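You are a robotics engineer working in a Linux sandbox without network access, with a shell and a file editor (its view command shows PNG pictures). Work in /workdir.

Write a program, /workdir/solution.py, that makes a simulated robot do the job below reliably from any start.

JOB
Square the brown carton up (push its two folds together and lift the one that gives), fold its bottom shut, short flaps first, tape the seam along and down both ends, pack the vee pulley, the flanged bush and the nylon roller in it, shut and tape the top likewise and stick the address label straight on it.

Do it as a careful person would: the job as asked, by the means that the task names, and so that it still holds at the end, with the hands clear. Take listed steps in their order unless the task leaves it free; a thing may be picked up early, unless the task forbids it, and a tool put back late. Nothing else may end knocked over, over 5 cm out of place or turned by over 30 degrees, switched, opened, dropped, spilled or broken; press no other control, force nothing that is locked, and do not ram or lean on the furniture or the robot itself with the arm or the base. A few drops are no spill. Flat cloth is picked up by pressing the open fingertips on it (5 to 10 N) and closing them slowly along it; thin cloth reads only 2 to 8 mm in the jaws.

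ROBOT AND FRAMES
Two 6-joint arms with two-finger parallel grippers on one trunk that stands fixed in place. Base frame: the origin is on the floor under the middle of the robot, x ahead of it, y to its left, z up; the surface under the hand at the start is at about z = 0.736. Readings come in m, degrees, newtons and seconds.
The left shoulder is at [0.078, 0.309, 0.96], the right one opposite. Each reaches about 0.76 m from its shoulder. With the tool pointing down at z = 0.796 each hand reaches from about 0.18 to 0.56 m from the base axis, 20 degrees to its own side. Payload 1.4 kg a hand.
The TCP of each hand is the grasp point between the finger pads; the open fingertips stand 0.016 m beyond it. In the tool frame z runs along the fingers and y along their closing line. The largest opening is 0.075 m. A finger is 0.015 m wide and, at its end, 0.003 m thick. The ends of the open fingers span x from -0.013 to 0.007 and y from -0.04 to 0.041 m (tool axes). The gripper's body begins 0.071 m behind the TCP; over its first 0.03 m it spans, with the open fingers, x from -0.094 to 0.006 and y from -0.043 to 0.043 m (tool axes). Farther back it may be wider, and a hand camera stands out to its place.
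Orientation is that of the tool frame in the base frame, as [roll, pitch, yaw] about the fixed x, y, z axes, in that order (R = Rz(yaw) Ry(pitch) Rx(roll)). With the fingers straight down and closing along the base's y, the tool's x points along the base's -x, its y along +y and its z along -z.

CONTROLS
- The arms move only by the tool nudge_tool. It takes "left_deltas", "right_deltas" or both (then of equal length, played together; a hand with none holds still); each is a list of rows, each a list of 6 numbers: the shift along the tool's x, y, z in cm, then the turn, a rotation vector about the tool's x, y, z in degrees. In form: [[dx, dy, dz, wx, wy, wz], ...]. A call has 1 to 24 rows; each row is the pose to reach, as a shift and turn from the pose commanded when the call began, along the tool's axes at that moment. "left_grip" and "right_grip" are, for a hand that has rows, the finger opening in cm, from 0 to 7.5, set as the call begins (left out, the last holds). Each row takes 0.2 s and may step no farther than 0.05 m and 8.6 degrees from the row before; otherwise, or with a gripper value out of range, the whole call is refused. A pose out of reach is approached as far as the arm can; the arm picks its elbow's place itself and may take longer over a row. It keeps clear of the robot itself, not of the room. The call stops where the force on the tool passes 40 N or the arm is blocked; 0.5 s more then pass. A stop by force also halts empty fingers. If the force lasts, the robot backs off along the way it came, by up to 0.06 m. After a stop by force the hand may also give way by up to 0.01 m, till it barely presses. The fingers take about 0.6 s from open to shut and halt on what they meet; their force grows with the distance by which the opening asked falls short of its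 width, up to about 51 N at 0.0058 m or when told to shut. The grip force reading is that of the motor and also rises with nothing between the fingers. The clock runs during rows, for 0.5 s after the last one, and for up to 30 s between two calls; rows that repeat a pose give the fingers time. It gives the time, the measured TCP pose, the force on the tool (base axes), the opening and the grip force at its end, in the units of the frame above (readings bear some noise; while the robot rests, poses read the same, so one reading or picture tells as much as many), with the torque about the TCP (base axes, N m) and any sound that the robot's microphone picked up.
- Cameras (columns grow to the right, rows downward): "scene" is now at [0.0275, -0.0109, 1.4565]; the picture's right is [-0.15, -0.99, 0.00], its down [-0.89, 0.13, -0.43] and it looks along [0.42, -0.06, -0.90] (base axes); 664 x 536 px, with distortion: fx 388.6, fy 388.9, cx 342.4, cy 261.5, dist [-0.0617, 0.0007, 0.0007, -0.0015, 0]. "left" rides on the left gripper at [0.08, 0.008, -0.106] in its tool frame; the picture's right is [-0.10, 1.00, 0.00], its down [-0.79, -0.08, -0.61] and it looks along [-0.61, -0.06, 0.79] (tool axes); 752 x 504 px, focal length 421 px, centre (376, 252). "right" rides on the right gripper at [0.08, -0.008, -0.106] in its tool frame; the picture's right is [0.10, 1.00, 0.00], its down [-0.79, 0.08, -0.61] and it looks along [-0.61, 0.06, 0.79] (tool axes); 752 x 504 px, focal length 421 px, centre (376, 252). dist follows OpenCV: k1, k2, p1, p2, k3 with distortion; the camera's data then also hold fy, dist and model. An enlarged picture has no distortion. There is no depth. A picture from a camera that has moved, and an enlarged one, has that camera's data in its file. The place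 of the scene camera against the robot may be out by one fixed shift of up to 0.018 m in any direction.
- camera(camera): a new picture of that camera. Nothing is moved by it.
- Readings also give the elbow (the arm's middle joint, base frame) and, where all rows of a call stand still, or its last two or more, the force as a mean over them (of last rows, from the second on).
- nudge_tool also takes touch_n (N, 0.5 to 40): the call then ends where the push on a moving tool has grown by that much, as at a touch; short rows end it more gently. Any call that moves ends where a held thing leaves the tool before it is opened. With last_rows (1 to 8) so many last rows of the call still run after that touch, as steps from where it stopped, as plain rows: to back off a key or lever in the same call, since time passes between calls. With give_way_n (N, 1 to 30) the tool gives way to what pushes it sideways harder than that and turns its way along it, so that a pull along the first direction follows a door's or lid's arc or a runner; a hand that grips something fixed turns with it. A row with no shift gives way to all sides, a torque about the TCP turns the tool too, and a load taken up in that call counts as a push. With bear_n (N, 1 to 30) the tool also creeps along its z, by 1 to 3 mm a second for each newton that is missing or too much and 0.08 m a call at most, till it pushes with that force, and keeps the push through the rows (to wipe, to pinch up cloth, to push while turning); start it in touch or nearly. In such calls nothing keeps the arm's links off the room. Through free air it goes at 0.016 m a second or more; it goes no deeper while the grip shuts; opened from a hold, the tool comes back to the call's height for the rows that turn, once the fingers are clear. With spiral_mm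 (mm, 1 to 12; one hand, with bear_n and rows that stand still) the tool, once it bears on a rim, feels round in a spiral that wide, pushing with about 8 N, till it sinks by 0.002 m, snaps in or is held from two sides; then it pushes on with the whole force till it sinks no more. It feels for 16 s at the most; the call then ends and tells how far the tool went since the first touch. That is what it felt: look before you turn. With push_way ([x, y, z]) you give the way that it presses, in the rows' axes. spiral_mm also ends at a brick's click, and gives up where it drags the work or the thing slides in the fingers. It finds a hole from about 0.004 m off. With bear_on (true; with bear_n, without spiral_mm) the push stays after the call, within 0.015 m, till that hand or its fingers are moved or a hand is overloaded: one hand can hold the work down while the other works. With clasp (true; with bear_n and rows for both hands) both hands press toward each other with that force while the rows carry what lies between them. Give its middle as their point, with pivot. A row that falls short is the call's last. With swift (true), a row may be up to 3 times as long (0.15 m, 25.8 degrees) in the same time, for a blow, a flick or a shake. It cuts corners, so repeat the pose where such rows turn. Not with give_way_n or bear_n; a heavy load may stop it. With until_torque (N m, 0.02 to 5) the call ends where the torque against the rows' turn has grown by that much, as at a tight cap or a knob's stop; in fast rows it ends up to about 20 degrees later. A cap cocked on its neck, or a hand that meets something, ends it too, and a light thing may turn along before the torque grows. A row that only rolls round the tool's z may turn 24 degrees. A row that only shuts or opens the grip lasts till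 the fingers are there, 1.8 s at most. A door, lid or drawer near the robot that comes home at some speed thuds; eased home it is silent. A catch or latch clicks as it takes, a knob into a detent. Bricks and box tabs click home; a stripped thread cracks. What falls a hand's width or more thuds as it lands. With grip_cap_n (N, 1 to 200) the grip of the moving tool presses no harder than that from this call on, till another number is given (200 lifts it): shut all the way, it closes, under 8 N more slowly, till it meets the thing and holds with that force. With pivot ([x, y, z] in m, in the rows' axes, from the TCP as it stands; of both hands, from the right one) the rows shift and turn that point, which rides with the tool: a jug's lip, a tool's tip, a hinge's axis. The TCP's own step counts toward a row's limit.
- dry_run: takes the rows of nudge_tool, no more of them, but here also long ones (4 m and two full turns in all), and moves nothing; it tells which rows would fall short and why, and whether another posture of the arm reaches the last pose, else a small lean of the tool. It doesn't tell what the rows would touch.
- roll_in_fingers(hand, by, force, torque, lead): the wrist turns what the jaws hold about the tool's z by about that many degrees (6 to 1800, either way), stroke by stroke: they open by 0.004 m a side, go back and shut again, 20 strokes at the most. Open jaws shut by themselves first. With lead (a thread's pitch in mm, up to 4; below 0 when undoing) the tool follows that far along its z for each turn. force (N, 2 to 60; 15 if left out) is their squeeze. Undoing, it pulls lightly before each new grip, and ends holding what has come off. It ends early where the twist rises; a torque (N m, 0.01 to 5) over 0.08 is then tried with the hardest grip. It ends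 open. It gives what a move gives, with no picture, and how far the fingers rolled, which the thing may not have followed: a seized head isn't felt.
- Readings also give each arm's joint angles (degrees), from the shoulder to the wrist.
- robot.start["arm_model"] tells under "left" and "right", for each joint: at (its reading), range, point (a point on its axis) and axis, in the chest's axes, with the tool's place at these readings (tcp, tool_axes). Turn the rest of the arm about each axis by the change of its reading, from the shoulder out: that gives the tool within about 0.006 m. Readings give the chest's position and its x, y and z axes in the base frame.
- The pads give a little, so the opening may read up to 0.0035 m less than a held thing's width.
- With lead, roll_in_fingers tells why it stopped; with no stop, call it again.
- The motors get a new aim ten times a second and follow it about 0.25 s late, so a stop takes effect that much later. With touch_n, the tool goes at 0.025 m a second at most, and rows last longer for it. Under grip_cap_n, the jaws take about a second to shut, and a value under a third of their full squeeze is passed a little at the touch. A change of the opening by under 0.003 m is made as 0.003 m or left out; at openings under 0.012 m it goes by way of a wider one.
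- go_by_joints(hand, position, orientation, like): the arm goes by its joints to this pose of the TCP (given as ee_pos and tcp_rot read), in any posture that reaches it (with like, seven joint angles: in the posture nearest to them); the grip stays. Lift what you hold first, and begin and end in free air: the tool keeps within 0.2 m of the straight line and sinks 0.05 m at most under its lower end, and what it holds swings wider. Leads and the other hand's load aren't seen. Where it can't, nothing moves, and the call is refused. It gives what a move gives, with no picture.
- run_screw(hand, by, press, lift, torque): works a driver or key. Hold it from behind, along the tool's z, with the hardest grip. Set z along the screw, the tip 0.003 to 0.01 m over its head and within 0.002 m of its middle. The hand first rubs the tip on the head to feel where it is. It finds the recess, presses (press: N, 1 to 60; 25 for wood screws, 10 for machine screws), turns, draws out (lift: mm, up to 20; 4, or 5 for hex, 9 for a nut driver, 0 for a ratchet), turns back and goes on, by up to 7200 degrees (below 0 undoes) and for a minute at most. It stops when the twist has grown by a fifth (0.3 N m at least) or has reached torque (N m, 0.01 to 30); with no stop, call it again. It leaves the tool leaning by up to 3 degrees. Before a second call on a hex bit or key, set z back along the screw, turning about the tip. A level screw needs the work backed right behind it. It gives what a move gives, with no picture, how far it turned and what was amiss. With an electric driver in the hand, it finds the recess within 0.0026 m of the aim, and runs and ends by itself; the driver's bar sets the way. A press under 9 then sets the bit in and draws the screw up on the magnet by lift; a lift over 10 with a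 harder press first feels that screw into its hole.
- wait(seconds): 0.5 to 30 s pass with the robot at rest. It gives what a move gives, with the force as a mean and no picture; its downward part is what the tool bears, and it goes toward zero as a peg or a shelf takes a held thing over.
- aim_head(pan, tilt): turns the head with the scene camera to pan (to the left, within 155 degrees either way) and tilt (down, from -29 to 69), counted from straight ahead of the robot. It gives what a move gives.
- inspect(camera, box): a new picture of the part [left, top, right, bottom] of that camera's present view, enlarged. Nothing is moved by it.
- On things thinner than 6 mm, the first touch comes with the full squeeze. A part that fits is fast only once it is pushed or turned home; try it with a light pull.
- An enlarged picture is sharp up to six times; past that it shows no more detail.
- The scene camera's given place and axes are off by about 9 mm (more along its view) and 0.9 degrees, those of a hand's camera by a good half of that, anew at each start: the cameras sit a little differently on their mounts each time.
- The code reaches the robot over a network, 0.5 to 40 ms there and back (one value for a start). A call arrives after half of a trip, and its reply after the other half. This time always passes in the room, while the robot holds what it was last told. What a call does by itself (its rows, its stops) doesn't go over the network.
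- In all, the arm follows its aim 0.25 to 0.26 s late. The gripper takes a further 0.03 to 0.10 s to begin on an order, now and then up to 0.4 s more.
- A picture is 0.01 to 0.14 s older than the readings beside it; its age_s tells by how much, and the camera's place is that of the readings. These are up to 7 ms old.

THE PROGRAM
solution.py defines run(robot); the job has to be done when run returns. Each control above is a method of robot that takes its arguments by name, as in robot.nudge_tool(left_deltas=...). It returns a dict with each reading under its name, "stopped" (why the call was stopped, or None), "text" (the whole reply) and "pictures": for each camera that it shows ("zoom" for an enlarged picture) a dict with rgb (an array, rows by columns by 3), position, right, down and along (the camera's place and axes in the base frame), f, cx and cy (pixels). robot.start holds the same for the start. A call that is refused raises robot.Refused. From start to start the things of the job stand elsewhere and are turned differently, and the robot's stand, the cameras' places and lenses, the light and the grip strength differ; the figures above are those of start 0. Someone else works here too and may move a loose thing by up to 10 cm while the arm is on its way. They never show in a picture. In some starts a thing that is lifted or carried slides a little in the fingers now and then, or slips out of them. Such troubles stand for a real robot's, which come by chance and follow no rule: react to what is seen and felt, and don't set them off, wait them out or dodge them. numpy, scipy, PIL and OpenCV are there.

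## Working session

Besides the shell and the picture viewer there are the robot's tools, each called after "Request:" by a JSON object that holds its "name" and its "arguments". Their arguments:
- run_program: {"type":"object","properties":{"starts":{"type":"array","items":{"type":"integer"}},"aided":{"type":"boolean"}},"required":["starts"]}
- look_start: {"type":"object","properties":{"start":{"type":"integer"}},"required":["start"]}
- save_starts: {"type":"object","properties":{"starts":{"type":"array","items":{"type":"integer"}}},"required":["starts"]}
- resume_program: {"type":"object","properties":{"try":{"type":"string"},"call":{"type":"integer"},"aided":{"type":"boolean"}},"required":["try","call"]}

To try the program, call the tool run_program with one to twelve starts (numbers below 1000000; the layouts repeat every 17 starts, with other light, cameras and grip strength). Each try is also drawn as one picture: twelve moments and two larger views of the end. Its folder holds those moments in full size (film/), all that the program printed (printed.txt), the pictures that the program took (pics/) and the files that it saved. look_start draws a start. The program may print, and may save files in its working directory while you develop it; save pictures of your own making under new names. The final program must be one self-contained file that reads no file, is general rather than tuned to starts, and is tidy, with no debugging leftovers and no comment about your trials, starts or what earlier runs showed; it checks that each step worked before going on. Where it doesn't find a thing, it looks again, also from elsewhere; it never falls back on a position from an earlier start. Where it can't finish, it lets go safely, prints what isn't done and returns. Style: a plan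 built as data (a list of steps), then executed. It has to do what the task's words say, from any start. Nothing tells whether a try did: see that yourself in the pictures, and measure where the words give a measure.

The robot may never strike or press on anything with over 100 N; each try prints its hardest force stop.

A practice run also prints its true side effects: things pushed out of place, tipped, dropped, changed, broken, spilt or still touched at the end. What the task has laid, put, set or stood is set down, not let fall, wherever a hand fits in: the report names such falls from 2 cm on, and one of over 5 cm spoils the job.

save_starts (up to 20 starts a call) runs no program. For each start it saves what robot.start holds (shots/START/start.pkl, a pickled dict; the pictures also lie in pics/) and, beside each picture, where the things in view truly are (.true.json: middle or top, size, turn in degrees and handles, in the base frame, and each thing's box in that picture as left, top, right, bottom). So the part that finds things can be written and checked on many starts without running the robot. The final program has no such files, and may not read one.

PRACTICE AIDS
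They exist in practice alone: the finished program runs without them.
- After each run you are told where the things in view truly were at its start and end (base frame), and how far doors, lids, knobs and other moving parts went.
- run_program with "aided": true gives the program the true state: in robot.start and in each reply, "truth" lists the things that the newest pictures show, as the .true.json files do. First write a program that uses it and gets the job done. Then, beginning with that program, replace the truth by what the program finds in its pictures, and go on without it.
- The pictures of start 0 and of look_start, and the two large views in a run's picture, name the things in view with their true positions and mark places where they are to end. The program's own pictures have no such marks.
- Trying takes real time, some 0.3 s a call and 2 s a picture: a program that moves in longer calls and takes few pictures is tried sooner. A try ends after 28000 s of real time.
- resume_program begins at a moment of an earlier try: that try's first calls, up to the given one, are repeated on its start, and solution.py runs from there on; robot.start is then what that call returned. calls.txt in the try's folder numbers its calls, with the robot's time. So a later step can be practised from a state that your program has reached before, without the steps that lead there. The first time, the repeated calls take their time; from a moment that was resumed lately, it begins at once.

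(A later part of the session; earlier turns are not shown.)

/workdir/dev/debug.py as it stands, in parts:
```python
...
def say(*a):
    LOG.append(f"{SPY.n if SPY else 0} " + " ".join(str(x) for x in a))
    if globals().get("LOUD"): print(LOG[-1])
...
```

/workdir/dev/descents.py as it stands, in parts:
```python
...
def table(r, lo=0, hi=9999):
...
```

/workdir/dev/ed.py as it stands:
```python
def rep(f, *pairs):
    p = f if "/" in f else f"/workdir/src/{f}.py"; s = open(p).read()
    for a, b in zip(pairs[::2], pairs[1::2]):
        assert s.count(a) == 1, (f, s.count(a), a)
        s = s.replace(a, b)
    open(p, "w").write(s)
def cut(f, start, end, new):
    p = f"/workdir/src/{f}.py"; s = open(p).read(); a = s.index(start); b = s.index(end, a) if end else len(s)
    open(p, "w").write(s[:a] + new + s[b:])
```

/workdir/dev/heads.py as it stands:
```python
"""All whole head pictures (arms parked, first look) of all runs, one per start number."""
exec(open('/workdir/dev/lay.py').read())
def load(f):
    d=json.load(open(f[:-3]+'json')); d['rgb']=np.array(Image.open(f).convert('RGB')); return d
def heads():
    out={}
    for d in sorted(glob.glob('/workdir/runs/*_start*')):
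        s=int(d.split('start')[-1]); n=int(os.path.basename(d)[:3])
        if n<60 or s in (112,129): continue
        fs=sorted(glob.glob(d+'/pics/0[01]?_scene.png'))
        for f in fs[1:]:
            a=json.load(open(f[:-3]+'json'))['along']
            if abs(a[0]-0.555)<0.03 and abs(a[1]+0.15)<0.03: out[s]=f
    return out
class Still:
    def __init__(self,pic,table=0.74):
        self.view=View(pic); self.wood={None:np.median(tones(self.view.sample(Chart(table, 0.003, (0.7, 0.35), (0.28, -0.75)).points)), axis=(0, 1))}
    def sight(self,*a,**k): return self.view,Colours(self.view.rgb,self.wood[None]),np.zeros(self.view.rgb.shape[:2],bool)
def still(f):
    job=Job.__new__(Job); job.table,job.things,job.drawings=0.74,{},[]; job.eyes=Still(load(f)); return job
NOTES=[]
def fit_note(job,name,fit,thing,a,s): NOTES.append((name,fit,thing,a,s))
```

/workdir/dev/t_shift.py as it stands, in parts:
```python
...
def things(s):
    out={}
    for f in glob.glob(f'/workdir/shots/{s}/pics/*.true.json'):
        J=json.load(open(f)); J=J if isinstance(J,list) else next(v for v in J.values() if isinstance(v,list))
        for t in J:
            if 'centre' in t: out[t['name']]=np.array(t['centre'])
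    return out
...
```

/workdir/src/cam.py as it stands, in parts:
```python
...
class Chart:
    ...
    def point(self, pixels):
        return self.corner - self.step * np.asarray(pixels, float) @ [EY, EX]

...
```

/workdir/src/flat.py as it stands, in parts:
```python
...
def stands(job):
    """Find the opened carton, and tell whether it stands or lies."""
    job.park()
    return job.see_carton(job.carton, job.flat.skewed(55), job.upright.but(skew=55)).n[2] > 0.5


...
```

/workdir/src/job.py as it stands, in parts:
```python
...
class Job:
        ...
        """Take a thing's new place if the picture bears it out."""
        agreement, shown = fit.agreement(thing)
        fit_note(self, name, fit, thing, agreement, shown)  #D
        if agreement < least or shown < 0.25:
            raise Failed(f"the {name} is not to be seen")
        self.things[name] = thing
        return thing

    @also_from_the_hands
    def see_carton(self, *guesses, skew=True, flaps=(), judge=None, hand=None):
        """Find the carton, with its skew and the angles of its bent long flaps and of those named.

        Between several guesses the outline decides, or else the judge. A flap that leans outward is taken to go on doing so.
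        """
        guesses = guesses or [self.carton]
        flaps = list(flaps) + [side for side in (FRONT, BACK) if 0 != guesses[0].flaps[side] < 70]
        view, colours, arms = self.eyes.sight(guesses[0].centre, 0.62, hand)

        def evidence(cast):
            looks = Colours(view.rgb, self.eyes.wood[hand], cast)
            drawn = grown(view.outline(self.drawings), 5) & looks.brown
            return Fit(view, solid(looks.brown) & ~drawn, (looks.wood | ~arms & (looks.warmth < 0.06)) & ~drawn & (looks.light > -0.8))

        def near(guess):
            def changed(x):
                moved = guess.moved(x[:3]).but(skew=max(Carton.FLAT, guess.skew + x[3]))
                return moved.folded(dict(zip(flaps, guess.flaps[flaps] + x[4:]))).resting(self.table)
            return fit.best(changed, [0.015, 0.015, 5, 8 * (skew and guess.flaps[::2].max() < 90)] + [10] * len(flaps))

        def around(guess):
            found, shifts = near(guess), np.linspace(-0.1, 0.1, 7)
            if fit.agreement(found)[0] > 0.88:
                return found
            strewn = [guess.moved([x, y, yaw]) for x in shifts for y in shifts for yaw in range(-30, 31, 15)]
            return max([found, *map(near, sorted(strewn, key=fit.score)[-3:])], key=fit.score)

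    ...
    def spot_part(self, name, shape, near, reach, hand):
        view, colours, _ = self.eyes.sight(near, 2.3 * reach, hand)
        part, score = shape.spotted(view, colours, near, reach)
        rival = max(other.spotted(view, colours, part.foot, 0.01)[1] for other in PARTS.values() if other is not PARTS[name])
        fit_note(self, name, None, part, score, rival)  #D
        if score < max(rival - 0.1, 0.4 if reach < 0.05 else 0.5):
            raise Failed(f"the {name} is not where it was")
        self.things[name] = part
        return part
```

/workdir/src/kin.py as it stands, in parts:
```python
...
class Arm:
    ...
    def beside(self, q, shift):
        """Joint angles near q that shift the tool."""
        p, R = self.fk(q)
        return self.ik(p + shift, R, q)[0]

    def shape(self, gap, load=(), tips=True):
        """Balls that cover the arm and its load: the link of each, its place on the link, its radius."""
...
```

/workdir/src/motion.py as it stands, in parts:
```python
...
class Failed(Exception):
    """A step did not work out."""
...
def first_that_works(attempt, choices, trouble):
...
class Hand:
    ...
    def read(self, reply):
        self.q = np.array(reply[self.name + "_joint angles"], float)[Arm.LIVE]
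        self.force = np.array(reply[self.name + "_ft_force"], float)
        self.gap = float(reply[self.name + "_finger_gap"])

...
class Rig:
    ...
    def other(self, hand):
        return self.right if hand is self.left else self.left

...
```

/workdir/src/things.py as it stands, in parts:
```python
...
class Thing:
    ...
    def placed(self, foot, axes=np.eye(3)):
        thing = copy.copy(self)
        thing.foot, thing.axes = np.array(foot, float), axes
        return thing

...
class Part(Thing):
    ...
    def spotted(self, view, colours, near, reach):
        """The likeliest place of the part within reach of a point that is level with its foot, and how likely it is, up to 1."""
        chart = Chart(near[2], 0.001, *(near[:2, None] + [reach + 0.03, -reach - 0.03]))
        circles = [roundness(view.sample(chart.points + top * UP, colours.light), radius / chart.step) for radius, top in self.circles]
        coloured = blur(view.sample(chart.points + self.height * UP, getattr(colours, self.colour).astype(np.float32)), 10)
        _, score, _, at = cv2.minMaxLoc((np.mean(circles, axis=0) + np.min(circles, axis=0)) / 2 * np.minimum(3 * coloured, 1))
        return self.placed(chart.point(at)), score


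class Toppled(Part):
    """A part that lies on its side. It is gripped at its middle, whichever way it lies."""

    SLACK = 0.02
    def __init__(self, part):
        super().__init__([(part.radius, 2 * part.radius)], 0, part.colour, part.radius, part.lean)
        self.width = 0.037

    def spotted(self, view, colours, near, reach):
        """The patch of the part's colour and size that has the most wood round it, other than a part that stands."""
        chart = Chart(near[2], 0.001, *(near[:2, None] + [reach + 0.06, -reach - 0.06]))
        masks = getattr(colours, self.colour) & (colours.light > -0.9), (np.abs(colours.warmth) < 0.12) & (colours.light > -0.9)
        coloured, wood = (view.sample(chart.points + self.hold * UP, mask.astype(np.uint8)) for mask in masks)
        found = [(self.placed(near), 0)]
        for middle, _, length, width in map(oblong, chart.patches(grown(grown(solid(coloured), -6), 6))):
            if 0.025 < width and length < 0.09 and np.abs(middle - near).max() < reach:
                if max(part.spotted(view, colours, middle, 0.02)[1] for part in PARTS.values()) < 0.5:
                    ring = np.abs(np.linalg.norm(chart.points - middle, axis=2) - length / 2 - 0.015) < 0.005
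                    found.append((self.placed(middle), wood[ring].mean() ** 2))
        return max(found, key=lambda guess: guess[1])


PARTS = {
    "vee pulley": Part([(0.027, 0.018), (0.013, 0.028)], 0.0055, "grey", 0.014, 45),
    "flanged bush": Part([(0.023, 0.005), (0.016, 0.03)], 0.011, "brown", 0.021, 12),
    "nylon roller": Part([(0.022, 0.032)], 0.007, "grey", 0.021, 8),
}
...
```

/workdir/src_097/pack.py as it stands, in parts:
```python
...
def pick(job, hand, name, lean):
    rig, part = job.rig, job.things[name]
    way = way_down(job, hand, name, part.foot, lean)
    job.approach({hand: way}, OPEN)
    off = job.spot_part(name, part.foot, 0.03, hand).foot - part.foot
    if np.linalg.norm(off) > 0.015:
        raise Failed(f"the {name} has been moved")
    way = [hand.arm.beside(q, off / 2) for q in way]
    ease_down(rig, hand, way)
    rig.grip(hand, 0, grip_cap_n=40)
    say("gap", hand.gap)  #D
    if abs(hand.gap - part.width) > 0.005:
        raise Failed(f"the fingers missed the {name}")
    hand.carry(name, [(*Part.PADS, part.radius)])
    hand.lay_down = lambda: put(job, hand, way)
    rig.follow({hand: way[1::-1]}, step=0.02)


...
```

```bash
cd /workdir && cut -c1-170 runs/116_start43/say.txt | head -120; cat dev/tile.py; ls runs/116_start43/ runs/116_start43/pics | head -80
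```

```text
386 == 15 pack the vee pulley t=776
388 see nylon roller a=0.98 s=0.44 [0.498 0.299 0.738] 0 err [-9  0] 0.0
391 see nylon roller a=0.99 s=0.79 [0.498 0.3   0.738] 0 err [-9  1] 0.0
394 gap 0.0431
395 plan left in topple: miss 1 depth 0 off 22
398 nylon roller [0.504, 0.314, 0.757] tilt 90 [-191  294  -28]
403 see flanged bush a=0.70 s=0.00 [0.417 0.204 0.738] 0 err [-8  2] -0.0
406 see flanged bush a=0.68 s=0.00 [0.416 0.206 0.738] 0 err [-9  4] -0.0
409 gap 0.0314
410 plan left in topple: miss 0 depth -1 off 3
413 flanged bush [0.409, 0.202, 0.755] tilt 106 [-198  148  -30]
418 see carton a=0.99 s=0.98 [ 0.469 -0.035  0.788] az=-36 nz=0 th=90 [  0   0   0 -61] err [-8  1  2] 1.7 th -2 fl [-1  0  0  0]
420 see vee pulley a=0.99 s=0.70 [0.4   0.3   0.738] 0 err [-8  1] -0.0
423 see vee pulley a=0.90 s=0.45 [0.395 0.301 0.738] 0 err [-13   2] -0.0
426 gap 0.0529
430 vee pulley [0.532, -0.077, 0.757] tilt 0 [ 68   0 -28]
431 vee pulley [0.532, -0.077, 0.757] tilt 0 [ 68   0 -28]
436 see carton a=0.99 s=0.98 [ 0.469 -0.034  0.788] az=-36 nz=0 th=90 [  0   0   0 -61] err [-8  1  2] 1.7 th -2 fl [-1  0  0  0]
438 see vee pulley a=0.96 s=0.72 [ 0.523 -0.075  0.745] 0 err [-8  2] -0.0
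438 == 16 pack the flanged bush t=862
440 see carton a=0.99 s=0.98 [ 0.468 -0.035  0.788] az=-36 nz=0 th=90 [  0   0   0 -61] err [-8  0  2] 1.8 th -2 fl [-1  0  0  0]
442 see flanged bush a=0.47 s=0.00 [0.395 0.199 0.738] 0 err [-14  -3] 0.0
444 see flanged bush a=0.51 s=0.00 [0.397 0.198 0.738] 0 err [-12  -4] 0.0
448 see flanged bush a=0.46 s=0.00 [0.388 0.212 0.738] 0 err [-21  10] 0.0
448 at failure [ 0.476 -0.035  0.785] az=-37 nz=0 th=92 [  1   0   0 -60] gaps 75 75 lag [ 0  1 -1] [-2  0  0]
449 FAILED the flanged bush has been moved <- pack pick
458 see carton a=0.99 s=0.98 [ 0.468 -0.035  0.788] az=-36 nz=0 th=90 [  0   0   0 -61] err [-8  0  2] 1.6 th -2 fl [-1  0  0  0]
460 see flanged bush a=0.48 s=-0.00 [0.376 0.19  0.738] 0 err [-33 -12] 0.0
462 see flanged bush a=0.50 s=0.00 [0.397 0.198 0.738] 0 err [-12  -4] 0.0
465 see flanged bush a=0.51 s=0.00 [0.383 0.212 0.738] 0 err [-26  10] 0.0
465 at failure [ 0.476 -0.035  0.785] az=-37 nz=0 th=92 [  1   0   0 -60] gaps 75 75 lag [ 1 -1 -1] [ 0 -1  0]
466 FAILED the flanged bush has been moved <- pack pick
475 see carton a=0.99 s=0.98 [ 0.468 -0.035  0.788] az=-36 nz=0 th=90 [  0   0   0 -61] err [-8  0  2] 1.6 th -2 fl [-1  0  0  0]
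477 see flanged bush a=0.49 s=-0.00 [0.394 0.2   0.738] 0 err [-15  -2] 0.0
479 see flanged bush a=0.50 s=0.00 [0.397 0.198 0.738] 0 err [-12  -4] 0.0
482 see flanged bush a=0.45 s=0.00 [0.388 0.212 0.738] 0 err [-21  10] 0.0
482 at failure [ 0.476 -0.035  0.785] az=-37 nz=0 th=92 [  1   0   0 -60] gaps 75 75 lag [-1  0 -2] [ 0 -1  0]
483 FAILED the flanged bush has been moved <- pack pick
492 see carton a=0.99 s=0.98 [ 0.468 -0.035  0.788] az=-36 nz=0 th=90 [  0   0   0 -61] err [-8  0  2] 1.6 th -2 fl [-1  0  0  0]
494 see flanged bush a=0.49 s=-0.00 [0.395 0.199 0.738] 0 err [-14  -3] 0.0
496 see flanged bush a=0.49 s=0.00 [0.397 0.198 0.738] 0 err [-12  -4] 0.0
498 see flanged bush a=0.40 s=0.24 [ 0.62  -0.39   0.738] 0 err [ 211 -592] 0.0
502 see flanged bush a=0.55 s=0.00 [0.392 0.202 0.738] 0 err [-17   0] 0.0
508 see flanged bush a=0.48 s=0.00 [0.382 0.209 0.738] 0 err [-27   7] 0.0
511 gap 0.0
511 at failure [ 0.476 -0.035  0.785] az=-37 nz=0 th=92 [  1   0   0 -60] gaps 0 75 lag [2 1 1] [0 0 0]
512 FAILED the fingers missed the flanged bush <- pack pick
521 see carton a=0.99 s=0.98 [ 0.468 -0.035  0.788] az=-36 nz=0 th=90 [  0   0   0 -61] err [-8  0  2] 1.7 th -2 fl [-1  0  0  0]
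523 see flanged bush a=0.51 s=-0.00 [0.394 0.182 0.738] 0 err [-34 -11] -0.0
527 see flanged bush a=0.47 s=0.00 [0.404 0.203 0.738] 0 err [-24  10] -0.0
527 at failure [ 0.476 -0.035  0.785] az=-37 nz=0 th=92 [  1   0   0 -60] gaps 75 75 lag [ 0  1 -1] [0 0 0]
528 FAILED the flanged bush has been moved <- pack pick
537 see carton a=0.99 s=0.98 [ 0.469 -0.035  0.788] az=-36 nz=0 th=90 [  0   0   0 -61] err [-7  0  2] 1.7 th -2 fl [-1  0  0  0]
539 see flanged bush a=0.52 s=0.00 [0.416 0.186 0.738] 0 err [-12  -7] -0.0
542 see flanged bush a=0.48 s=-0.00 [0.406 0.204 0.738] 0 err [-22  11] -0.0
542 at failure [ 0.476 -0.035  0.785] az=-37 nz=0 th=92 [  1   0   0 -60] gaps 75 75 lag [1 1 0] [0 0 0]
543 FAILED the flanged bush has been moved <- pack pick
552 see carton a=0.99 s=0.98 [ 0.469 -0.035  0.788] az=-36 nz=0 th=90 [  0   0   0 -61] err [-7  0  2] 1.7 th -2 fl [-1  0  0  0]
554 see flanged bush a=0.50 s=-0.00 [0.394 0.182 0.738] 0 err [-34 -11] -0.0
557 see flanged bush a=0.46 s=0.00 [0.404 0.204 0.738] 0 err [-24  11] -0.0
557 at failure [ 0.476 -0.035  0.785] az=-37 nz=0 th=92 [  1   0   0 -60] gaps 75 75 lag [ 1  1 -1] [0 0 0]
558 FAILED the flanged bush has been moved <- pack pick
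567 see carton a=0.99 s=0.98 [ 0.469 -0.035  0.788] az=-36 nz=0 th=90 [  0   0   0 -61] err [-8  0  2] 1.6 th -2 fl [-1  0  0  0]
569 see flanged bush a=0.52 s=-0.00 [0.394 0.182 0.738] 0 err [-34 -11] -0.0
572 see flanged bush a=0.47 s=0.00 [0.404 0.203 0.738] 0 err [-24  10] -0.0
572 at failure [ 0.476 -0.035  0.785] az=-37 nz=0 th=92 [  1   0   0 -60] gaps 75 75 lag [0 0 0] [0 0 0]
573 FAILED the flanged bush has been moved <- pack pick
#!/usr/bin/env python3
"""tile.py RUN[_START] cols scale [f] [call numbers or a-b ...] -> my/a.png ; f = fit pictures"""
import sys,glob,os
from PIL import Image,ImageDraw
os.path.exists("/workdir/my/a.png") and os.remove("/workdir/my/a.png")
n,_,st=sys.argv[1].partition('_')
n=max(int(x.split('_')[0]) for x in os.listdir('/workdir/runs')) if n=='last' else int(n)
run=sorted(glob.glob(f'/workdir/runs/{n:03d}_start{st or "*"}'))[0]
cols=int(sys.argv[2]);sc=float(sys.argv[3]); args=[a for a in sys.argv[4:] if a!='f']
num=lambda f:int(os.path.basename(f)[1:5])
fs={num(f):f for f in glob.glob(run+'/p[0-9]*.png')}
if 'f' in sys.argv: fs.update({num(f):f for f in glob.glob(run+'/p[0-9]*fit0.jpg')})
sel=[fs[k] for a in args or ['0-9999'] for k in sorted(fs) if int(a.split('-')[0])<=k<=int(a.split('-')[-1])]
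ims=[Image.open(f) for f in sel]
w=int(max(i.size[0] for i in ims)*sc);h=int(max(i.size[1] for i in ims)*sc)
W=Image.new('RGB',(w*min(cols,len(ims)),h*((len(ims)+cols-1)//cols)))
for j,(f,im) in enumerate(zip(sel,ims)):
    im=im.resize((int(im.size[0]*sc),int(im.size[1]*sc)),Image.LANCZOS)
    d=ImageDraw.Draw(im);d.rectangle([0,0,62,12],fill='black');d.text((1,0),os.path.basename(f)[:-4],fill='yellow')
    W.paste(im,((j%cols)*w,(j//cols)*h))
W.save('/workdir/my/a.png');print(run,len(sel),W.size)
runs/116_start43/:
calls.txt
film
film.png
log.pkl
p0388_sz.json
p0388_sz.png
p0391_l.json
p0391_l.png
p0403_sz.json
p0403_sz.png
p0406_l.json
p0406_l.png
p0418_fit0.jpg
p0418_sz.json
p0418_sz.png
p0420_sz.json
p0420_sz.png
p0423_l.json
p0423_l.png
p0436_fit0.jpg
p0436_sz.json
p0436_sz.png
p0438_sz.json
p0438_sz.png
p0440_fit0.jpg
p0440_sz.json
p0440_sz.png
p0442_sz.json
p0442_sz.png
p0444_sz.json
p0444_sz.png
p0448_l.json
p0448_l.png
p0449_sz.json
p0449_sz.png
p0458_fit0.jpg
p0458_sz.json
p0458_sz.png
p0460_sz.json
p0460_sz.png
p0462_sz.json
p0462_sz.png
p0465_l.json
p0465_l.png
p0466_sz.json
p0466_sz.png
p0475_fit0.jpg
p0475_sz.json
p0475_sz.png
p0477_sz.json
p0477_sz.png
p0479_sz.json
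p0479_sz.png
p0482_l.json
p0482_l.png
p0483_sz.json
p0483_sz.png
p0492_fit0.jpg
p0492_sz.json
p0492_sz.png
p0494_sz.json
p0494_sz.png
p0496_sz.json
p0496_sz.png
p0498_sz.json
p0498_sz.png
p0502_l.json
p0502_l.png
p0508_l.json
p0508_l.png
p0512_sz.json
p0512_sz.png
p0521_fit0.jpg
p0521_sz.json
p0521_sz.png
p0523_sz.json
p0523_sz.png
p0527_l.json
p0527_l.png
```

```bash
cd /workdir && python dev/tile.py 116 2 0.7 442 448 523 527
```

```text
/workdir/runs/116_start43 4 (1052, 750)
```

View /workdir/my/a.png

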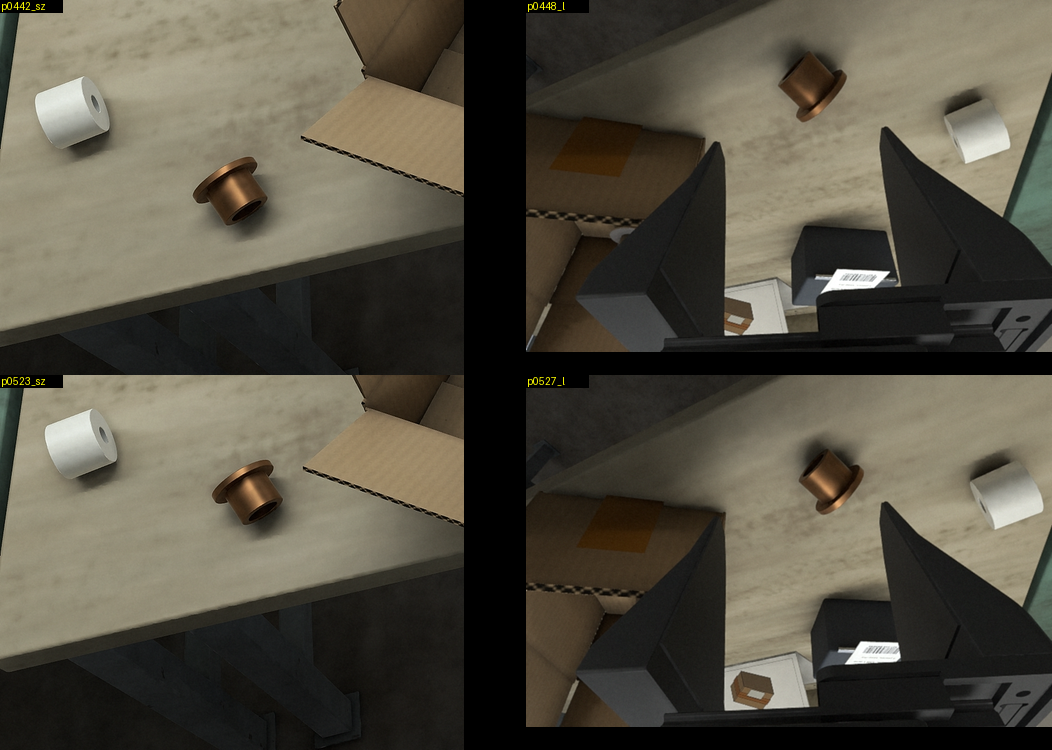

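```bash
cd /workdir && cat dev/t_topple.py; cat dev/ed.py; grep -n "see_part\|spot_part\|seek_part" src/*.py
```

```text
exec(open('/workdir/dev/heads.py').read())
from multiprocessing import Pool
def one(d):
    cv2.setNumThreads(1)
    fs=sorted(glob.glob(d+'/pics/*.png'),key=lambda f:int(os.path.basename(f).split('_')[0])); hits=[]; n=0
    wood={'zoom':Still(load([f for f in fs if 'scene' in f][1])).wood[None]}
    for cam in ('left','right'):
        v=[View(load(f)) for f in fs if cam in f][2:11]
        if not v: return d,0,[]
        seen=np.vstack([x.sample(Chart(0.74,0.005,(0.7,0.3),(0.28,-0.7)).points).reshape(-1,3) for x in v]); wood[cam]=np.median(tones(seen[None,seen[:,1]>70])[0],axis=0)
    for i,f in enumerate(fs):
        cam=f.split('_')[-1][:-4]
        if cam!='zoom' or i%2 or int(os.path.basename(f).split('_')[0])>(640 if '2004' in d else 999): continue
        v=View(load(f)); c=Colours(v.rgb,wood[cam]); n+=1
        for name in ('nylon roller','flanged bush'):
            for y in (0.05,-0.45):
                p,s=Toppled(PARTS[name]).spotted(v,c,np.array([0.47,y,0.738]),0.28)
                if s>0.5: hits.append(f"{os.path.basename(f)[:5]}:{name.split()[1][0]}{p.foot[:2].round(2)}{s:.2f}")
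    return d,n,hits
for d,n,h in Pool(2).map(one,sorted(f for g in sys.argv[1:] for f in glob.glob(f'/workdir/runs/{g}'))): print(d[-4:],n,len(h),' '.join(h[:14]))
def rep(f, *pairs):
    p = f if "/" in f else f"/workdir/src/{f}.py"; s = open(p).read()
    for a, b in zip(pairs[::2], pairs[1::2]):
        assert s.count(a) == 1, (f, s.count(a), a)
        s = s.replace(a, b)
    open(p, "w").write(s)
def cut(f, start, end, new):
    p = f"/workdir/src/{f}.py"; s = open(p).read(); a = s.index(start); b = s.index(end, a) if end else len(s)
    open(p, "w").write(s[:a] + new + s[b:])
src/job.py:178:    def see_part(self, name):
src/job.py:181:            return also_from_the_hands(Job.seek_part)(self, name, PARTS[name])
src/job.py:183:            return self.seek_part(name, Toppled(PARTS[name]))
src/job.py:185:    def seek_part(self, name, shape, hand=None):
src/job.py:189:        return first_that_works(self.spot_part, [(name, shape, *area, hand) for area in areas], f"the {name} is not to be seen")
src/job.py:191:    def spot_part(self, name, shape, near, reach, hand):
src/pack.py:31:    off = job.spot_part(name, part, part.foot, 0.03, hand).foot - part.foot
src/pack.py:101:    job.see_part(name)
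src/pack.py:107:        job.see_part(name)
src/pack.py:120:        job.see_part(name)
src/survey.py:80:        job.see_part(name)
```

```bash
cd /workdir && python - <<'EOF'
exec(open('dev/ed.py').read())
cut("job", "    def see_part(self, name):", None, '''    @also_from_the_hands
    def see_part(self, name, hand=None):
        """Look for a part where it was, and then all over the table."""
        known = [(self.things[name].foot, 0.14)] if name in self.things else []
        areas = known + [(np.array([0.47, y, self.table]), 0.28) for y in (0.05, -0.45)]
        return first_that_works(self.spot_part, [(name, *area, hand) for area in areas], f"the {name} is not to be seen")

    def spot_part(self, name, near, reach, hand):
        """Find a part within reach of a point, standing or else on its side."""
        view, colours, _ = self.eyes.sight(near, 2.3 * reach, hand)
        close_by = reach < 0.05
        shapes = [PARTS[name]] + [Toppled(PARTS[name])] * (close_by or hand is None)
        part, score = max((shape.spotted(view, colours, near, reach) for shape in shapes), key=lambda guess: guess[1])
        rival = PARTS[name].rival(view, colours, part.foot, 0.01)
        fit_note(self, name, None, part, score, rival); isinstance(part, Toppled) and say("toppled")  #D
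        if score < max(rival - 0.1, 0.4 if close_by else 0.5):
            raise Failed(f"the {name} is not where it was")
        self.things[name] = part
        return part
''')
rep("things", '''        return self.placed(chart.point(at)), score
''', '''        return self.placed(chart.point(at)), score

    def rival(self, view, colours, near, reach):
        """How likely it is that one of the other parts stands there."""
        return max(other.spotted(view, colours, near, reach)[1] for other in PARTS.values() if other is not self)
''', '''        self.width = 0.037
''', '''        self.standing, self.width = part, 0.037
''', '''has the most wood round it, other than a part that stands."""''', '''has the most wood round it. It scores less than a part that plainly stands."""''',
'''            if 0.025 < width and length < 0.09 and np.abs(middle - near).max() < reach:
                if max(part.spotted(view, colours, middle, 0.02)[1] for part in PARTS.values()) < 0.5:
                    ring = np.abs(np.linalg.norm(chart.points - middle, axis=2) - length / 2 - 0.015) < 0.005
                    found.append((self.placed(middle), wood[ring].mean() ** 2))
''', '''            if 0.025 < width and length < 0.09 and np.abs(middle - near).max() < reach:
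                if self.standing.rival(view, colours, middle, 0.02) < 0.5:
                    ring = np.abs(np.linalg.norm(chart.points - middle, axis=2) - length / 2 - 0.015) < 0.005
                    found.append((self.placed(middle), 0.36 + 0.24 * wood[ring].mean() ** 2))
''')
rep("pack", "job.spot_part(name, part, part.foot, 0.03, hand)", "job.spot_part(name, part.foot, 0.03, hand)")
EOF
python dev/build.py 100_43:15 UNTIL=18 +topple; python dev/build.py 116_43:16 UNTIL=18
```

```text
resume 100_start43 call 386
resume 116_start43 call 438
```

Request:
{"name": "resume_program", "arguments": {"try": "116_start43", "call": 438, "aided": true}}

```text
start 43: the program ran to its end; ended at 984 s after 123 calls; force stops 0; side effects: none; picture: runs/117_start43/film.png
truly, at the start (base frame, m): brown carton middle [0.456, -0.157, 0.737], turned -87.0 degrees; vee pulley middle [0.459, 0.02, 0.749], turned -88.0 degrees; brown carton inside top [0.414, -0.159, 0.814], turned -87.0 degrees; flanged bush middle [0.425, 0.202, 0.75], turned 24.0 degrees; nylon roller middle [0.511, 0.093, 0.751], turned -66.0 degrees; address label middle [0.669, 0.163, 0.81], turned -121.0 degrees; brown carton left bottom flap middle [0.372, -0.131, 0.744], turned to 0.0 degrees (shut 90.0, open 0.0); brown carton front bottom flap middle [0.37, -0.162, 0.737], turned to 0.0 degrees (shut 90.0, open 0.0); brown carton left wall middle [0.454, -0.127, 0.744], turned to 2.0 degrees (shut 90.0, open 0.0); brown carton back bottom flap middle [0.378, -0.311, 0.746], turned to 0.0 degrees (shut 90.0, open 0.0); brown carton back wall middle [0.465, -0.306, 0.746], turned to 178.0 degrees (shut 90.0, open 0.0); brown carton left top flap middle [0.536, -0.122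, 0.744], turned to 0.0 degrees (shut 90.0, open 0.0); brown carton front top flap middle [0.542, -0.152, 0.737], turned to 0.0 degrees (shut 90.0, open 0.0); label feeder middle [0.697, 0.146, 0.773], turned -121.0 degrees; brown carton back top flap middle [0.551, -0.301, 0.746], turned to 0.0 degrees (shut 90.0, open 0.0); top nut middle [0.504, 0.527, 0.742], turned 89.0 degrees
truly, at the end (base frame, m): brown carton middle [0.432, -0.098, 0.785], turned 143.0 degrees; vee pulley middle [0.531, -0.077, 0.757], turned -89.0 degrees; brown carton inside top [0.479, -0.037, 0.743], turned 143.0 degrees; flanged bush middle [0.409, 0.202, 0.755], turned -117.0 degrees; nylon roller middle [0.504, 0.315, 0.757], turned 11.0 degrees; address label middle [0.669, 0.163, 0.81], turned -121.0 degrees; red tape gun middle [0.493, -0.463, 0.764], turned 52.0 degrees; brown carton right top flap middle [0.364, 0.048, 0.848], turned to -60.3 degrees (shut 90.0, open 0.0)
truly, parts that move: brown carton left bottom flap turns from 90 (shut) to 0 (open) degrees: 0 at the start, 0 to 93.1 on the way, 90 at the end; brown carton front bottom flap turns from 90 (shut) to 0 (open) degrees: 0 at the start, 0 to 90.3 on the way, 90.3 at the end; brown carton left wall turns from 90 (shut) to 0 (open) degrees: 2 at the start, 2 to 87.5 on the way, 87.5 at the end; brown carton back bottom flap turns from 90 (shut) to 0 (open) degrees: 0 at the start, 0 to 90.3 on the way, 90.3 at the end; brown carton back wall turns from 90 (shut) to 0 (open) degrees: 178 at the start, 92.5 to 178 on the way, 92.5 at the end; brown carton left top flap turns from 90 (shut) to 0 (open) degrees: 0 at the start, -0.3 to 0 on the way, -0.3 at the end; brown carton front top flap turns from 90 (shut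) to 0 (open) degrees: 0 at the start, 0 to 1.1 on the way, 1.1 at the end; brown carton back top flap turns from 90 (shut) to 0 (open) degrees: 0 at the start, 0 to 0.1 on the way, 0.1 at the end
Attempt 1 to pack the flanged bush did not work: the flanged bush has been moved.
Attempt 2 to pack the flanged bush did not work: the flanged bush has been moved.
Attempt 3 to pack the flanged bush did not work: the flanged bush has been moved.
Attempt 4 to pack the flanged bush did not work: the flanged bush has been moved.
Attempt 5 to pack the flanged bush did not work: the flanged bush has been moved.
Attempt 6 to pack the flanged bush did not work: the flanged bush has been moved.
Attempt 7 to pack the flanged bush did not work: the flanged bush has been moved.
Attempt 8 to pack the flanged bush did not work: the flanged bush has been moved.
Could not pack the flanged bush: the flanged bush has been moved.
```

```bash
cd /workdir && cut -c1-150 runs/117_start43/say.txt | head -70
```

```text
438 == 16 pack the flanged bush t=862
440 see carton a=0.99 s=0.98 [ 0.468 -0.035  0.788] az=-36 nz=0 th=90 [  0   0   0 -61]
442 see flanged bush a=0.60 s=0.00 [0.404 0.206 0.738] 0 err [-5  4] 0.0
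442 toppled
446 see flanged bush a=0.58 s=0.00 [0.387 0.212 0.738] 0 err [-22  10] 0.0
446 at failure [ 0.476 -0.035  0.785] az=-37 nz=0 th=92 [  1   0   0 -60] gaps 75 75 lag [2 1 1] [-2  0  0]
447 FAILED the flanged bush has been moved <- pack pick
456 see carton a=0.99 s=0.98 [ 0.468 -0.034  0.788] az=-36 nz=0 th=90 [  0   0   0 -61] err [-8  1  2] 1.7 th -2 fl [-1  0  0  0]
458 see flanged bush a=0.58 s=-0.00 [0.405 0.2   0.738] 0 err [-4 -2] 0.0
458 toppled
461 see flanged bush a=0.52 s=0.00 [0.382 0.21  0.738] 0 err [-27   8] 0.0
461 at failure [ 0.476 -0.035  0.785] az=-37 nz=0 th=92 [  1   0   0 -60] gaps 75 75 lag [ 0 -1 -2] [ 0 -1  0]
462 FAILED the flanged bush has been moved <- pack pick
471 see carton a=0.99 s=0.98 [ 0.468 -0.035  0.788] az=-36 nz=0 th=90 [  0   0   0 -61] err [-8  0  2] 1.6 th -2 fl [-1  0  0  0]
473 see flanged bush a=0.58 s=0.00 [0.405 0.205 0.738] 0 err [-4  3] 0.0
473 toppled
476 see flanged bush a=0.53 s=0.00 [0.384 0.209 0.738] 0 err [-25   7] 0.0
476 at failure [ 0.476 -0.035  0.785] az=-37 nz=0 th=92 [  1   0   0 -60] gaps 75 75 lag [ 0  0 -1] [0 0 0]
477 FAILED the flanged bush has been moved <- pack pick
486 see carton a=0.99 s=0.98 [ 0.468 -0.035  0.788] az=-36 nz=0 th=90 [  0   0   0 -61] err [-8  0  2] 2.0 th -2 fl [-1  0  0  0]
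488 see flanged bush a=0.60 s=0.00 [0.405 0.206 0.738] 0 err [-4  4] 0.0
488 toppled
491 see flanged bush a=0.56 s=0.00 [0.386 0.211 0.738] 0 err [-23   9] 0.0
491 at failure [ 0.476 -0.035  0.785] az=-37 nz=0 th=92 [  1   0   0 -60] gaps 75 75 lag [-1  0  0] [0 0 0]
492 FAILED the flanged bush has been moved <- pack pick
501 see carton a=0.99 s=0.98 [ 0.468 -0.035  0.788] az=-36 nz=0 th=90 [  0   0   0 -61] err [-8  0  2] 1.5 th -2 fl [-1  0  0  0]
503 see flanged bush a=0.59 s=0.00 [0.406 0.201 0.738] 0 err [-3 -1] 0.0
503 toppled
506 see flanged bush a=0.53 s=0.00 [0.385 0.21  0.738] 0 err [-24   8] 0.0
506 at failure [ 0.476 -0.035  0.785] az=-37 nz=0 th=92 [  1   0   0 -60] gaps 75 75 lag [1 1 3] [0 0 0]
507 FAILED the flanged bush has been moved <- pack pick
516 see carton a=0.99 s=0.98 [ 0.469 -0.035  0.788] az=-36 nz=0 th=90 [  0   0   0 -61] err [-8  0  2] 1.6 th -2 fl [-1  0  0  0]
518 see flanged bush a=0.59 s=0.00 [0.405 0.202 0.738] 0 err [-4  0] 0.0
518 toppled
521 see flanged bush a=0.52 s=0.00 [0.383 0.211 0.738] 0 err [-26   9] 0.0
521 at failure [ 0.476 -0.035  0.785] az=-37 nz=0 th=92 [  1   0   0 -60] gaps 75 75 lag [1 2 0] [0 0 0]
522 FAILED the flanged bush has been moved <- pack pick
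531 see carton a=0.99 s=0.98 [ 0.468 -0.034  0.788] az=-36 nz=0 th=90 [  0   0   0 -61] err [-8  0  2] 1.7 th -2 fl [-1  0  0  0]
533 see flanged bush a=0.59 s=0.00 [0.406 0.202 0.738] 0 err [-3  0] 0.0
533 toppled
536 see flanged bush a=0.51 s=0.00 [0.385 0.211 0.738] 0 err [-24   9] 0.0
536 at failure [ 0.476 -0.035  0.785] az=-37 nz=0 th=92 [  1   0   0 -60] gaps 75 75 lag [0 0 0] [0 0 0]
537 FAILED the flanged bush has been moved <- pack pick
546 see carton a=0.99 s=0.98 [ 0.468 -0.034  0.788] az=-36 nz=0 th=90 [  0   0   0 -61] err [-8  1  2] 1.7 th -2 fl [-1  0  0  0]
548 see flanged bush a=0.59 s=0.00 [0.406 0.202 0.738] 0 err [-3  0] 0.0
548 toppled
551 see flanged bush a=0.54 s=0.00 [0.385 0.211 0.738] 0 err [-24   9] 0.0
551 at failure [ 0.476 -0.035  0.785] az=-37 nz=0 th=92 [  1   0   0 -60] gaps 75 75 lag [-1  1  1] [0 0 0]
552 FAILED the flanged bush has been moved <- pack pick
```

```bash
cd /workdir && python - <<'EOF'
exec(open('dev/ed.py').read())
rep("job", '''        close_by = reach < 0.05
        shapes = [PARTS[name]] + [Toppled(PARTS[name])] * (close_by or hand is None)
''', '''        shapes = [PARTS[name]] if hand else [PARTS[name], Toppled(PARTS[name])]
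''', "0.4 if close_by else 0.5", "0.4 if reach < 0.05 else 0.5",
'"""Find a part within reach of a point, standing or else on its side."""', '"""Find a part within reach of a point. The head also finds one that lies on its side."""')
rep("pack", '''    off = job.spot_part(name, part.foot, 0.03, hand).foot - part.foot
    if np.linalg.norm(off) > 0.015:
        raise Failed(f"the {name} has been moved")
    way = [hand.arm.beside(q, off / 2) for q in way]
''', '''    if not isinstance(part, Toppled):
        off = job.spot_part(name, part.foot, 0.03, hand).foot - part.foot
        if np.linalg.norm(off) > 0.015:
            raise Failed(f"the {name} has been moved")
        way = [hand.arm.beside(q, off / 2) for q in way]
''')
EOF
python dev/build.py 116_43:16 UNTIL=18
```

```text
resume 116_start43 call 438
```

Request:
{"name": "resume_program", "arguments": {"try": "116_start43", "call": 438, "aided": true}}

```text
start 43: the program ran to its end; ended at 1537 s after 478 calls; force stops 0; side effects: none; picture: runs/118_start43/film.png
truly, at the start (base frame, m): brown carton middle [0.456, -0.157, 0.737], turned -87.0 degrees; vee pulley middle [0.459, 0.02, 0.749], turned -88.0 degrees; brown carton inside top [0.414, -0.159, 0.814], turned -87.0 degrees; flanged bush middle [0.425, 0.202, 0.75], turned 24.0 degrees; nylon roller middle [0.511, 0.093, 0.751], turned -66.0 degrees; address label middle [0.669, 0.163, 0.81], turned -121.0 degrees; brown carton left bottom flap middle [0.372, -0.131, 0.744], turned to 0.0 degrees (shut 90.0, open 0.0); brown carton front bottom flap middle [0.37, -0.162, 0.737], turned to 0.0 degrees (shut 90.0, open 0.0); brown carton left wall middle [0.454, -0.127, 0.744], turned to 2.0 degrees (shut 90.0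, open 0.0); brown carton back bottom flap middle [0.378, -0.311, 0.746], turned to 0.0 degrees (shut 90.0, open 0.0); brown carton back wall middle [0.465, -0.306, 0.746], turned to 178.0 degrees (shut 90.0, open 0.0); brown carton left top flap middle [0.536, -0.122, 0.744], turned to 0.0 degrees (shut 90.0, open 0.0); brown carton front top flap middle [0.542, -0.152, 0.737], turned to 0.0 degrees (shut 90.0, open 0.0); label feeder middle [0.697, 0.146, 0.773], turned -121.0 degrees; brown carton back top flap middle [0.551, -0.301, 0.746], turned to 0.0 degrees (shut 90.0, open 0.0); top nut middle [0.504, 0.527, 0.742], turned 89.0 degrees
truly, at the end (base frame, m): brown carton middle [0.432, -0.098, 0.785], turned 143.0 degrees; vee pulley middle [0.531, -0.077, 0.757], turned -89.0 degrees; brown carton inside top [0.479, -0.037, 0.743], turned 143.0 degrees; flanged bush middle [0.473, -0.043, 0.759], turned -113.0 degrees; nylon roller middle [0.437, -0.01, 0.765], turned -36.0 degrees; address label middle [0.669, 0.163, 0.81], turned -121.0 degrees; red tape gun middle [0.493, -0.463, 0.764], turned 52.0 degrees; brown carton right top flap middle [0.364, 0.048, 0.848], turned to -60.3 degrees (shut 90.0, open 0.0)
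truly, parts that move: brown carton left bottom flap turns from 90 (shut) to 0 (open) degrees: 0 at the start, 0 to 90 on the way, 90 at the end; brown carton front bottom flap turns from 90 (shut) to 0 (open) degrees: 0 at the start, 0 to 90.3 on the way, 90.3 at the end; brown carton left wall turns from 90 (shut) to 0 (open) degrees: 2 at the start, 2 to 87.5 on the way, 87.5 at the end; brown carton back bottom flap turns from 90 (shut) to 0 (open) degrees: 0 at the start, 0 to 90.3 on the way, 90.3 at the end; brown carton back wall turns from 90 (shut) to 0 (open) degrees: 178 at the start, 92.5 to 178 on the way, 92.5 at the end; brown carton left top flap turns from 90 (shut) to 0 (open) degrees: 0 at the start, -0.3 to 0 on the way, -0.3 at the end; brown carton front top flap turns from 90 (shut) to 0 (open) degrees: 0 at the start, 0 to 1.1 on the way, 1.1 at the end; brown carton back top flap turns from 90 (shut) to 0 (open) degrees: 0 at the start, 0 to 0.1 on the way, 0.1 at the end
Attempt 1 to pack the nylon roller did not work: the nylon roller is not in the carton.
Attempt 2 to pack the nylon roller did not work: the nylon roller is not where it was.
Attempt 3 to pack the nylon roller did not work: the nylon roller is not to be seen.
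Attempt 4 to pack the nylon roller did not work: the nylon roller is not where it was.
Attempt 5 to pack the nylon roller did not work: the nylon roller is not where it was.
Attempt 6 to pack the nylon roller did not work: the nylon roller is not to be seen.
Attempt 7 to pack the nylon roller did not work: the nylon roller is not to be seen.
Attempt 8 to pack the nylon roller did not work: the nylon roller is not to be seen.
Could not pack the nylon roller: the nylon roller is not to be seen.
```

```bash
cd /workdir && cut -c1-150 runs/118_start43/say.txt | head -50
```

```text
438 == 16 pack the flanged bush t=862
440 see carton a=0.99 s=0.98 [ 0.469 -0.035  0.788] az=-36 nz=0 th=90 [  0   0   0 -61]
442 see flanged bush a=0.59 s=0.00 [0.405 0.2   0.738] 0 err [-4 -2] 0.0
442 toppled
447 gap 0.0479
451 flanged bush [0.474, -0.043, 0.759] tilt 105 [  3  -8 -26]
452 flanged bush [0.473, -0.043, 0.759] tilt 106 [  2  -9 -26]
457 see carton a=0.99 s=0.98 [ 0.468 -0.035  0.788] az=-36 nz=0 th=90 [  0   0   0 -61] err [-8  0  2] 1.6 th -2 fl [-1  0  0  0]
459 see flanged bush a=0.50 s=0.15 [ 0.458 -0.043  0.745] 0 err [-15   0] 0.0
461 see flanged bush a=0.42 s=0.23 [ 0.459 -0.04   0.738] 0 err [-14   3] 0.0
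463 see flanged bush a=0.38 s=0.26 [ 0.62  -0.39   0.738] 0 err [ 147 -347] 0.0
466 see flanged bush a=0.44 s=0.31 [ 0.375 -0.058  0.745] 0 err [-98 -15] 0.0
468 see flanged bush a=0.44 s=0.14 [ 0.461 -0.023  0.738] 0 err [-12  20] 0.0
470 see flanged bush a=0.44 s=0.22 [ 0.585 -0.346  0.738] 0 err [ 112 -303] 0.0
475 see flanged bush a=0.34 s=-0.00 [0.429 0.068 0.745] 0 err [-44 111] 0.0
477 see flanged bush a=0.33 s=-0.00 [0.43  0.066 0.738] 0 err [-43 109] 0.0
479 see flanged bush a=0.00 s=0.00 [ 0.78  -0.14   0.738] 0 err [307 -97] 0.0
485 see flanged bush a=0.49 s=0.18 [ 0.459 -0.042  0.745] 0 err [-14   1] 0.0
487 see flanged bush a=0.46 s=0.10 [ 0.459 -0.041  0.738] 0 err [-14   2] 0.0
489 see flanged bush a=0.33 s=0.00 [ 0.529 -0.154  0.738] 0 err [  56 -111] 0.0
495 see flanged bush a=0.24 s=0.14 [ 0.522 -0.129  0.745] 0 err [ 49 -86] 0.0
497 see flanged bush a=0.23 s=0.14 [ 0.526 -0.125  0.738] 0 err [ 53 -82] 0.0
499 see flanged bush a=0.29 s=0.19 [ 0.591 -0.382  0.738] 0 err [ 118 -339] 0.0
504 see flanged bush a=0.00 s=0.00 [0.645 0.131 0.745] 0 err [172 174] 0.0
506 see flanged bush a=0.00 s=0.00 [0.78  0.36  0.738] 0 err [307 403] 0.0
508 see flanged bush a=0.23 s=0.23 [ 0.464 -0.457  0.738] 0 err [  -9 -414] 0.0
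514 see flanged bush a=0.34 s=0.27 [ 0.491 -0.041  0.745] 0 err [18  2] 0.0
516 see flanged bush a=0.32 s=0.20 [0.3   0.089 0.738] 0 err [-173  132] 0.0
518 see flanged bush a=0.20 s=0.00 [ 0.505 -0.146  0.738] 0 err [  32 -103] 0.0
521 == 17 pack the nylon roller t=981
523 see carton a=0.99 s=0.98 [ 0.468 -0.035  0.788] az=-36 nz=0 th=90 [  0   0   0 -61] err [-8  0  2] 1.6 th -2 fl [-1  0  0  0]
525 see nylon roller a=0.60 s=0.23 [0.498 0.318 0.738] 0 err [-6  3] -0.0
525 toppled
530 gap 0.0319
534 nylon roller [0.437, -0.01, 0.765] tilt 91 [-46  -4 -20]
535 nylon roller [0.437, -0.01, 0.765] tilt 90 [-46  -4 -20]
540 see carton a=0.99 s=0.98 [ 0.468 -0.035  0.788] az=-36 nz=0 th=90 [  0   0   0 -61] err [-8  0  2] 1.6 th -2 fl [-1  0  0  0]
542 see nylon roller a=0.72 s=0.95 [ 0.519 -0.076  0.745] 0 err [ 82 -66] 0.0
544 see nylon roller a=0.77 s=0.95 [ 0.525 -0.075  0.738] 0 err [ 88 -65] 0.0
546 see nylon roller a=0.39 s=0.32 [ 0.298 -0.462  0.738] 0 err [-138 -452] 0.0
546 toppled
549 see nylon roller a=0.65 s=0.96 [ 0.52  -0.073  0.745] 0 err [ 83 -63] 0.0
551 see nylon roller a=0.65 s=0.96 [ 0.524 -0.077  0.738] 0 err [ 87 -67] 0.0
553 see nylon roller a=0.55 s=0.39 [ 0.388 -0.66   0.738] 0 err [ -49 -650] 0.0
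555 at failure [ 0.476 -0.035  0.785] az=-37 nz=0 th=92 [  1   0   0 -60] gaps 46 75 lag [1 0 1] [ 2 -1  1]
556 FAILED the nylon roller is not in the carton <- pack
560 see carton a=0.99 s=0.98 [ 0.468 -0.035  0.788] az=-36 nz=0 th=90 [  0   0   0 -61] err [-8  0  2] 1.6 th -2 fl [-1  0  0  0]
562 see nylon roller a=0.24 s=0.26 [ 0.298 -0.502  0.738] 0 err [-139 -492] 0.0
564 see nylon roller a=0.76 s=0.94 [ 0.525 -0.075  0.738] 0 err [ 88 -65] 0.0
566 see nylon roller a=0.39 s=0.31 [ 0.298 -0.462  0.738] 0 err [-139 -452] 0.0
```

```bash
cd /workdir && grep -n "see nylon" runs/118_start43/say.txt | awk '{split($5,a,"="); split($6,b,"="); if (a[2]>=0.45 && a[2]>b[2]-0.1) print}' | cut -c1-110 | head -30; python dev/tile.py 118 2 0.7 546 553
```

```text
32:525 see nylon roller a=0.60 s=0.23 [0.498 0.318 0.738] 0 err [-6  3] -0.0
44:553 see nylon roller a=0.55 s=0.39 [ 0.388 -0.66   0.738] 0 err [ -49 -650] 0.0
52:569 see nylon roller a=0.53 s=0.33 [ 0.385 -0.651  0.738] 0 err [ -52 -641] 0.0
87:664 see nylon roller a=0.54 s=0.28 [ 0.387 -0.644  0.738] 0 err [ -50 -634] 0.0
97:688 see nylon roller a=0.45 s=0.37 [ 0.289 -0.527  0.738] 0 err [-148 -517] 0.0
99:692 see nylon roller a=0.54 s=0.33 [ 0.377 -0.652  0.738] 0 err [ -60 -642] 0.0
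134:787 see nylon roller a=0.47 s=0.42 [ 0.389 -0.669  0.738] 0 err [ -48 -659] 0.0
161:860 see nylon roller a=0.46 s=0.41 [ 0.381 -0.65   0.738] 0 err [ -56 -640] 0.0
/workdir/runs/118_start43 2 (1052, 375)
```

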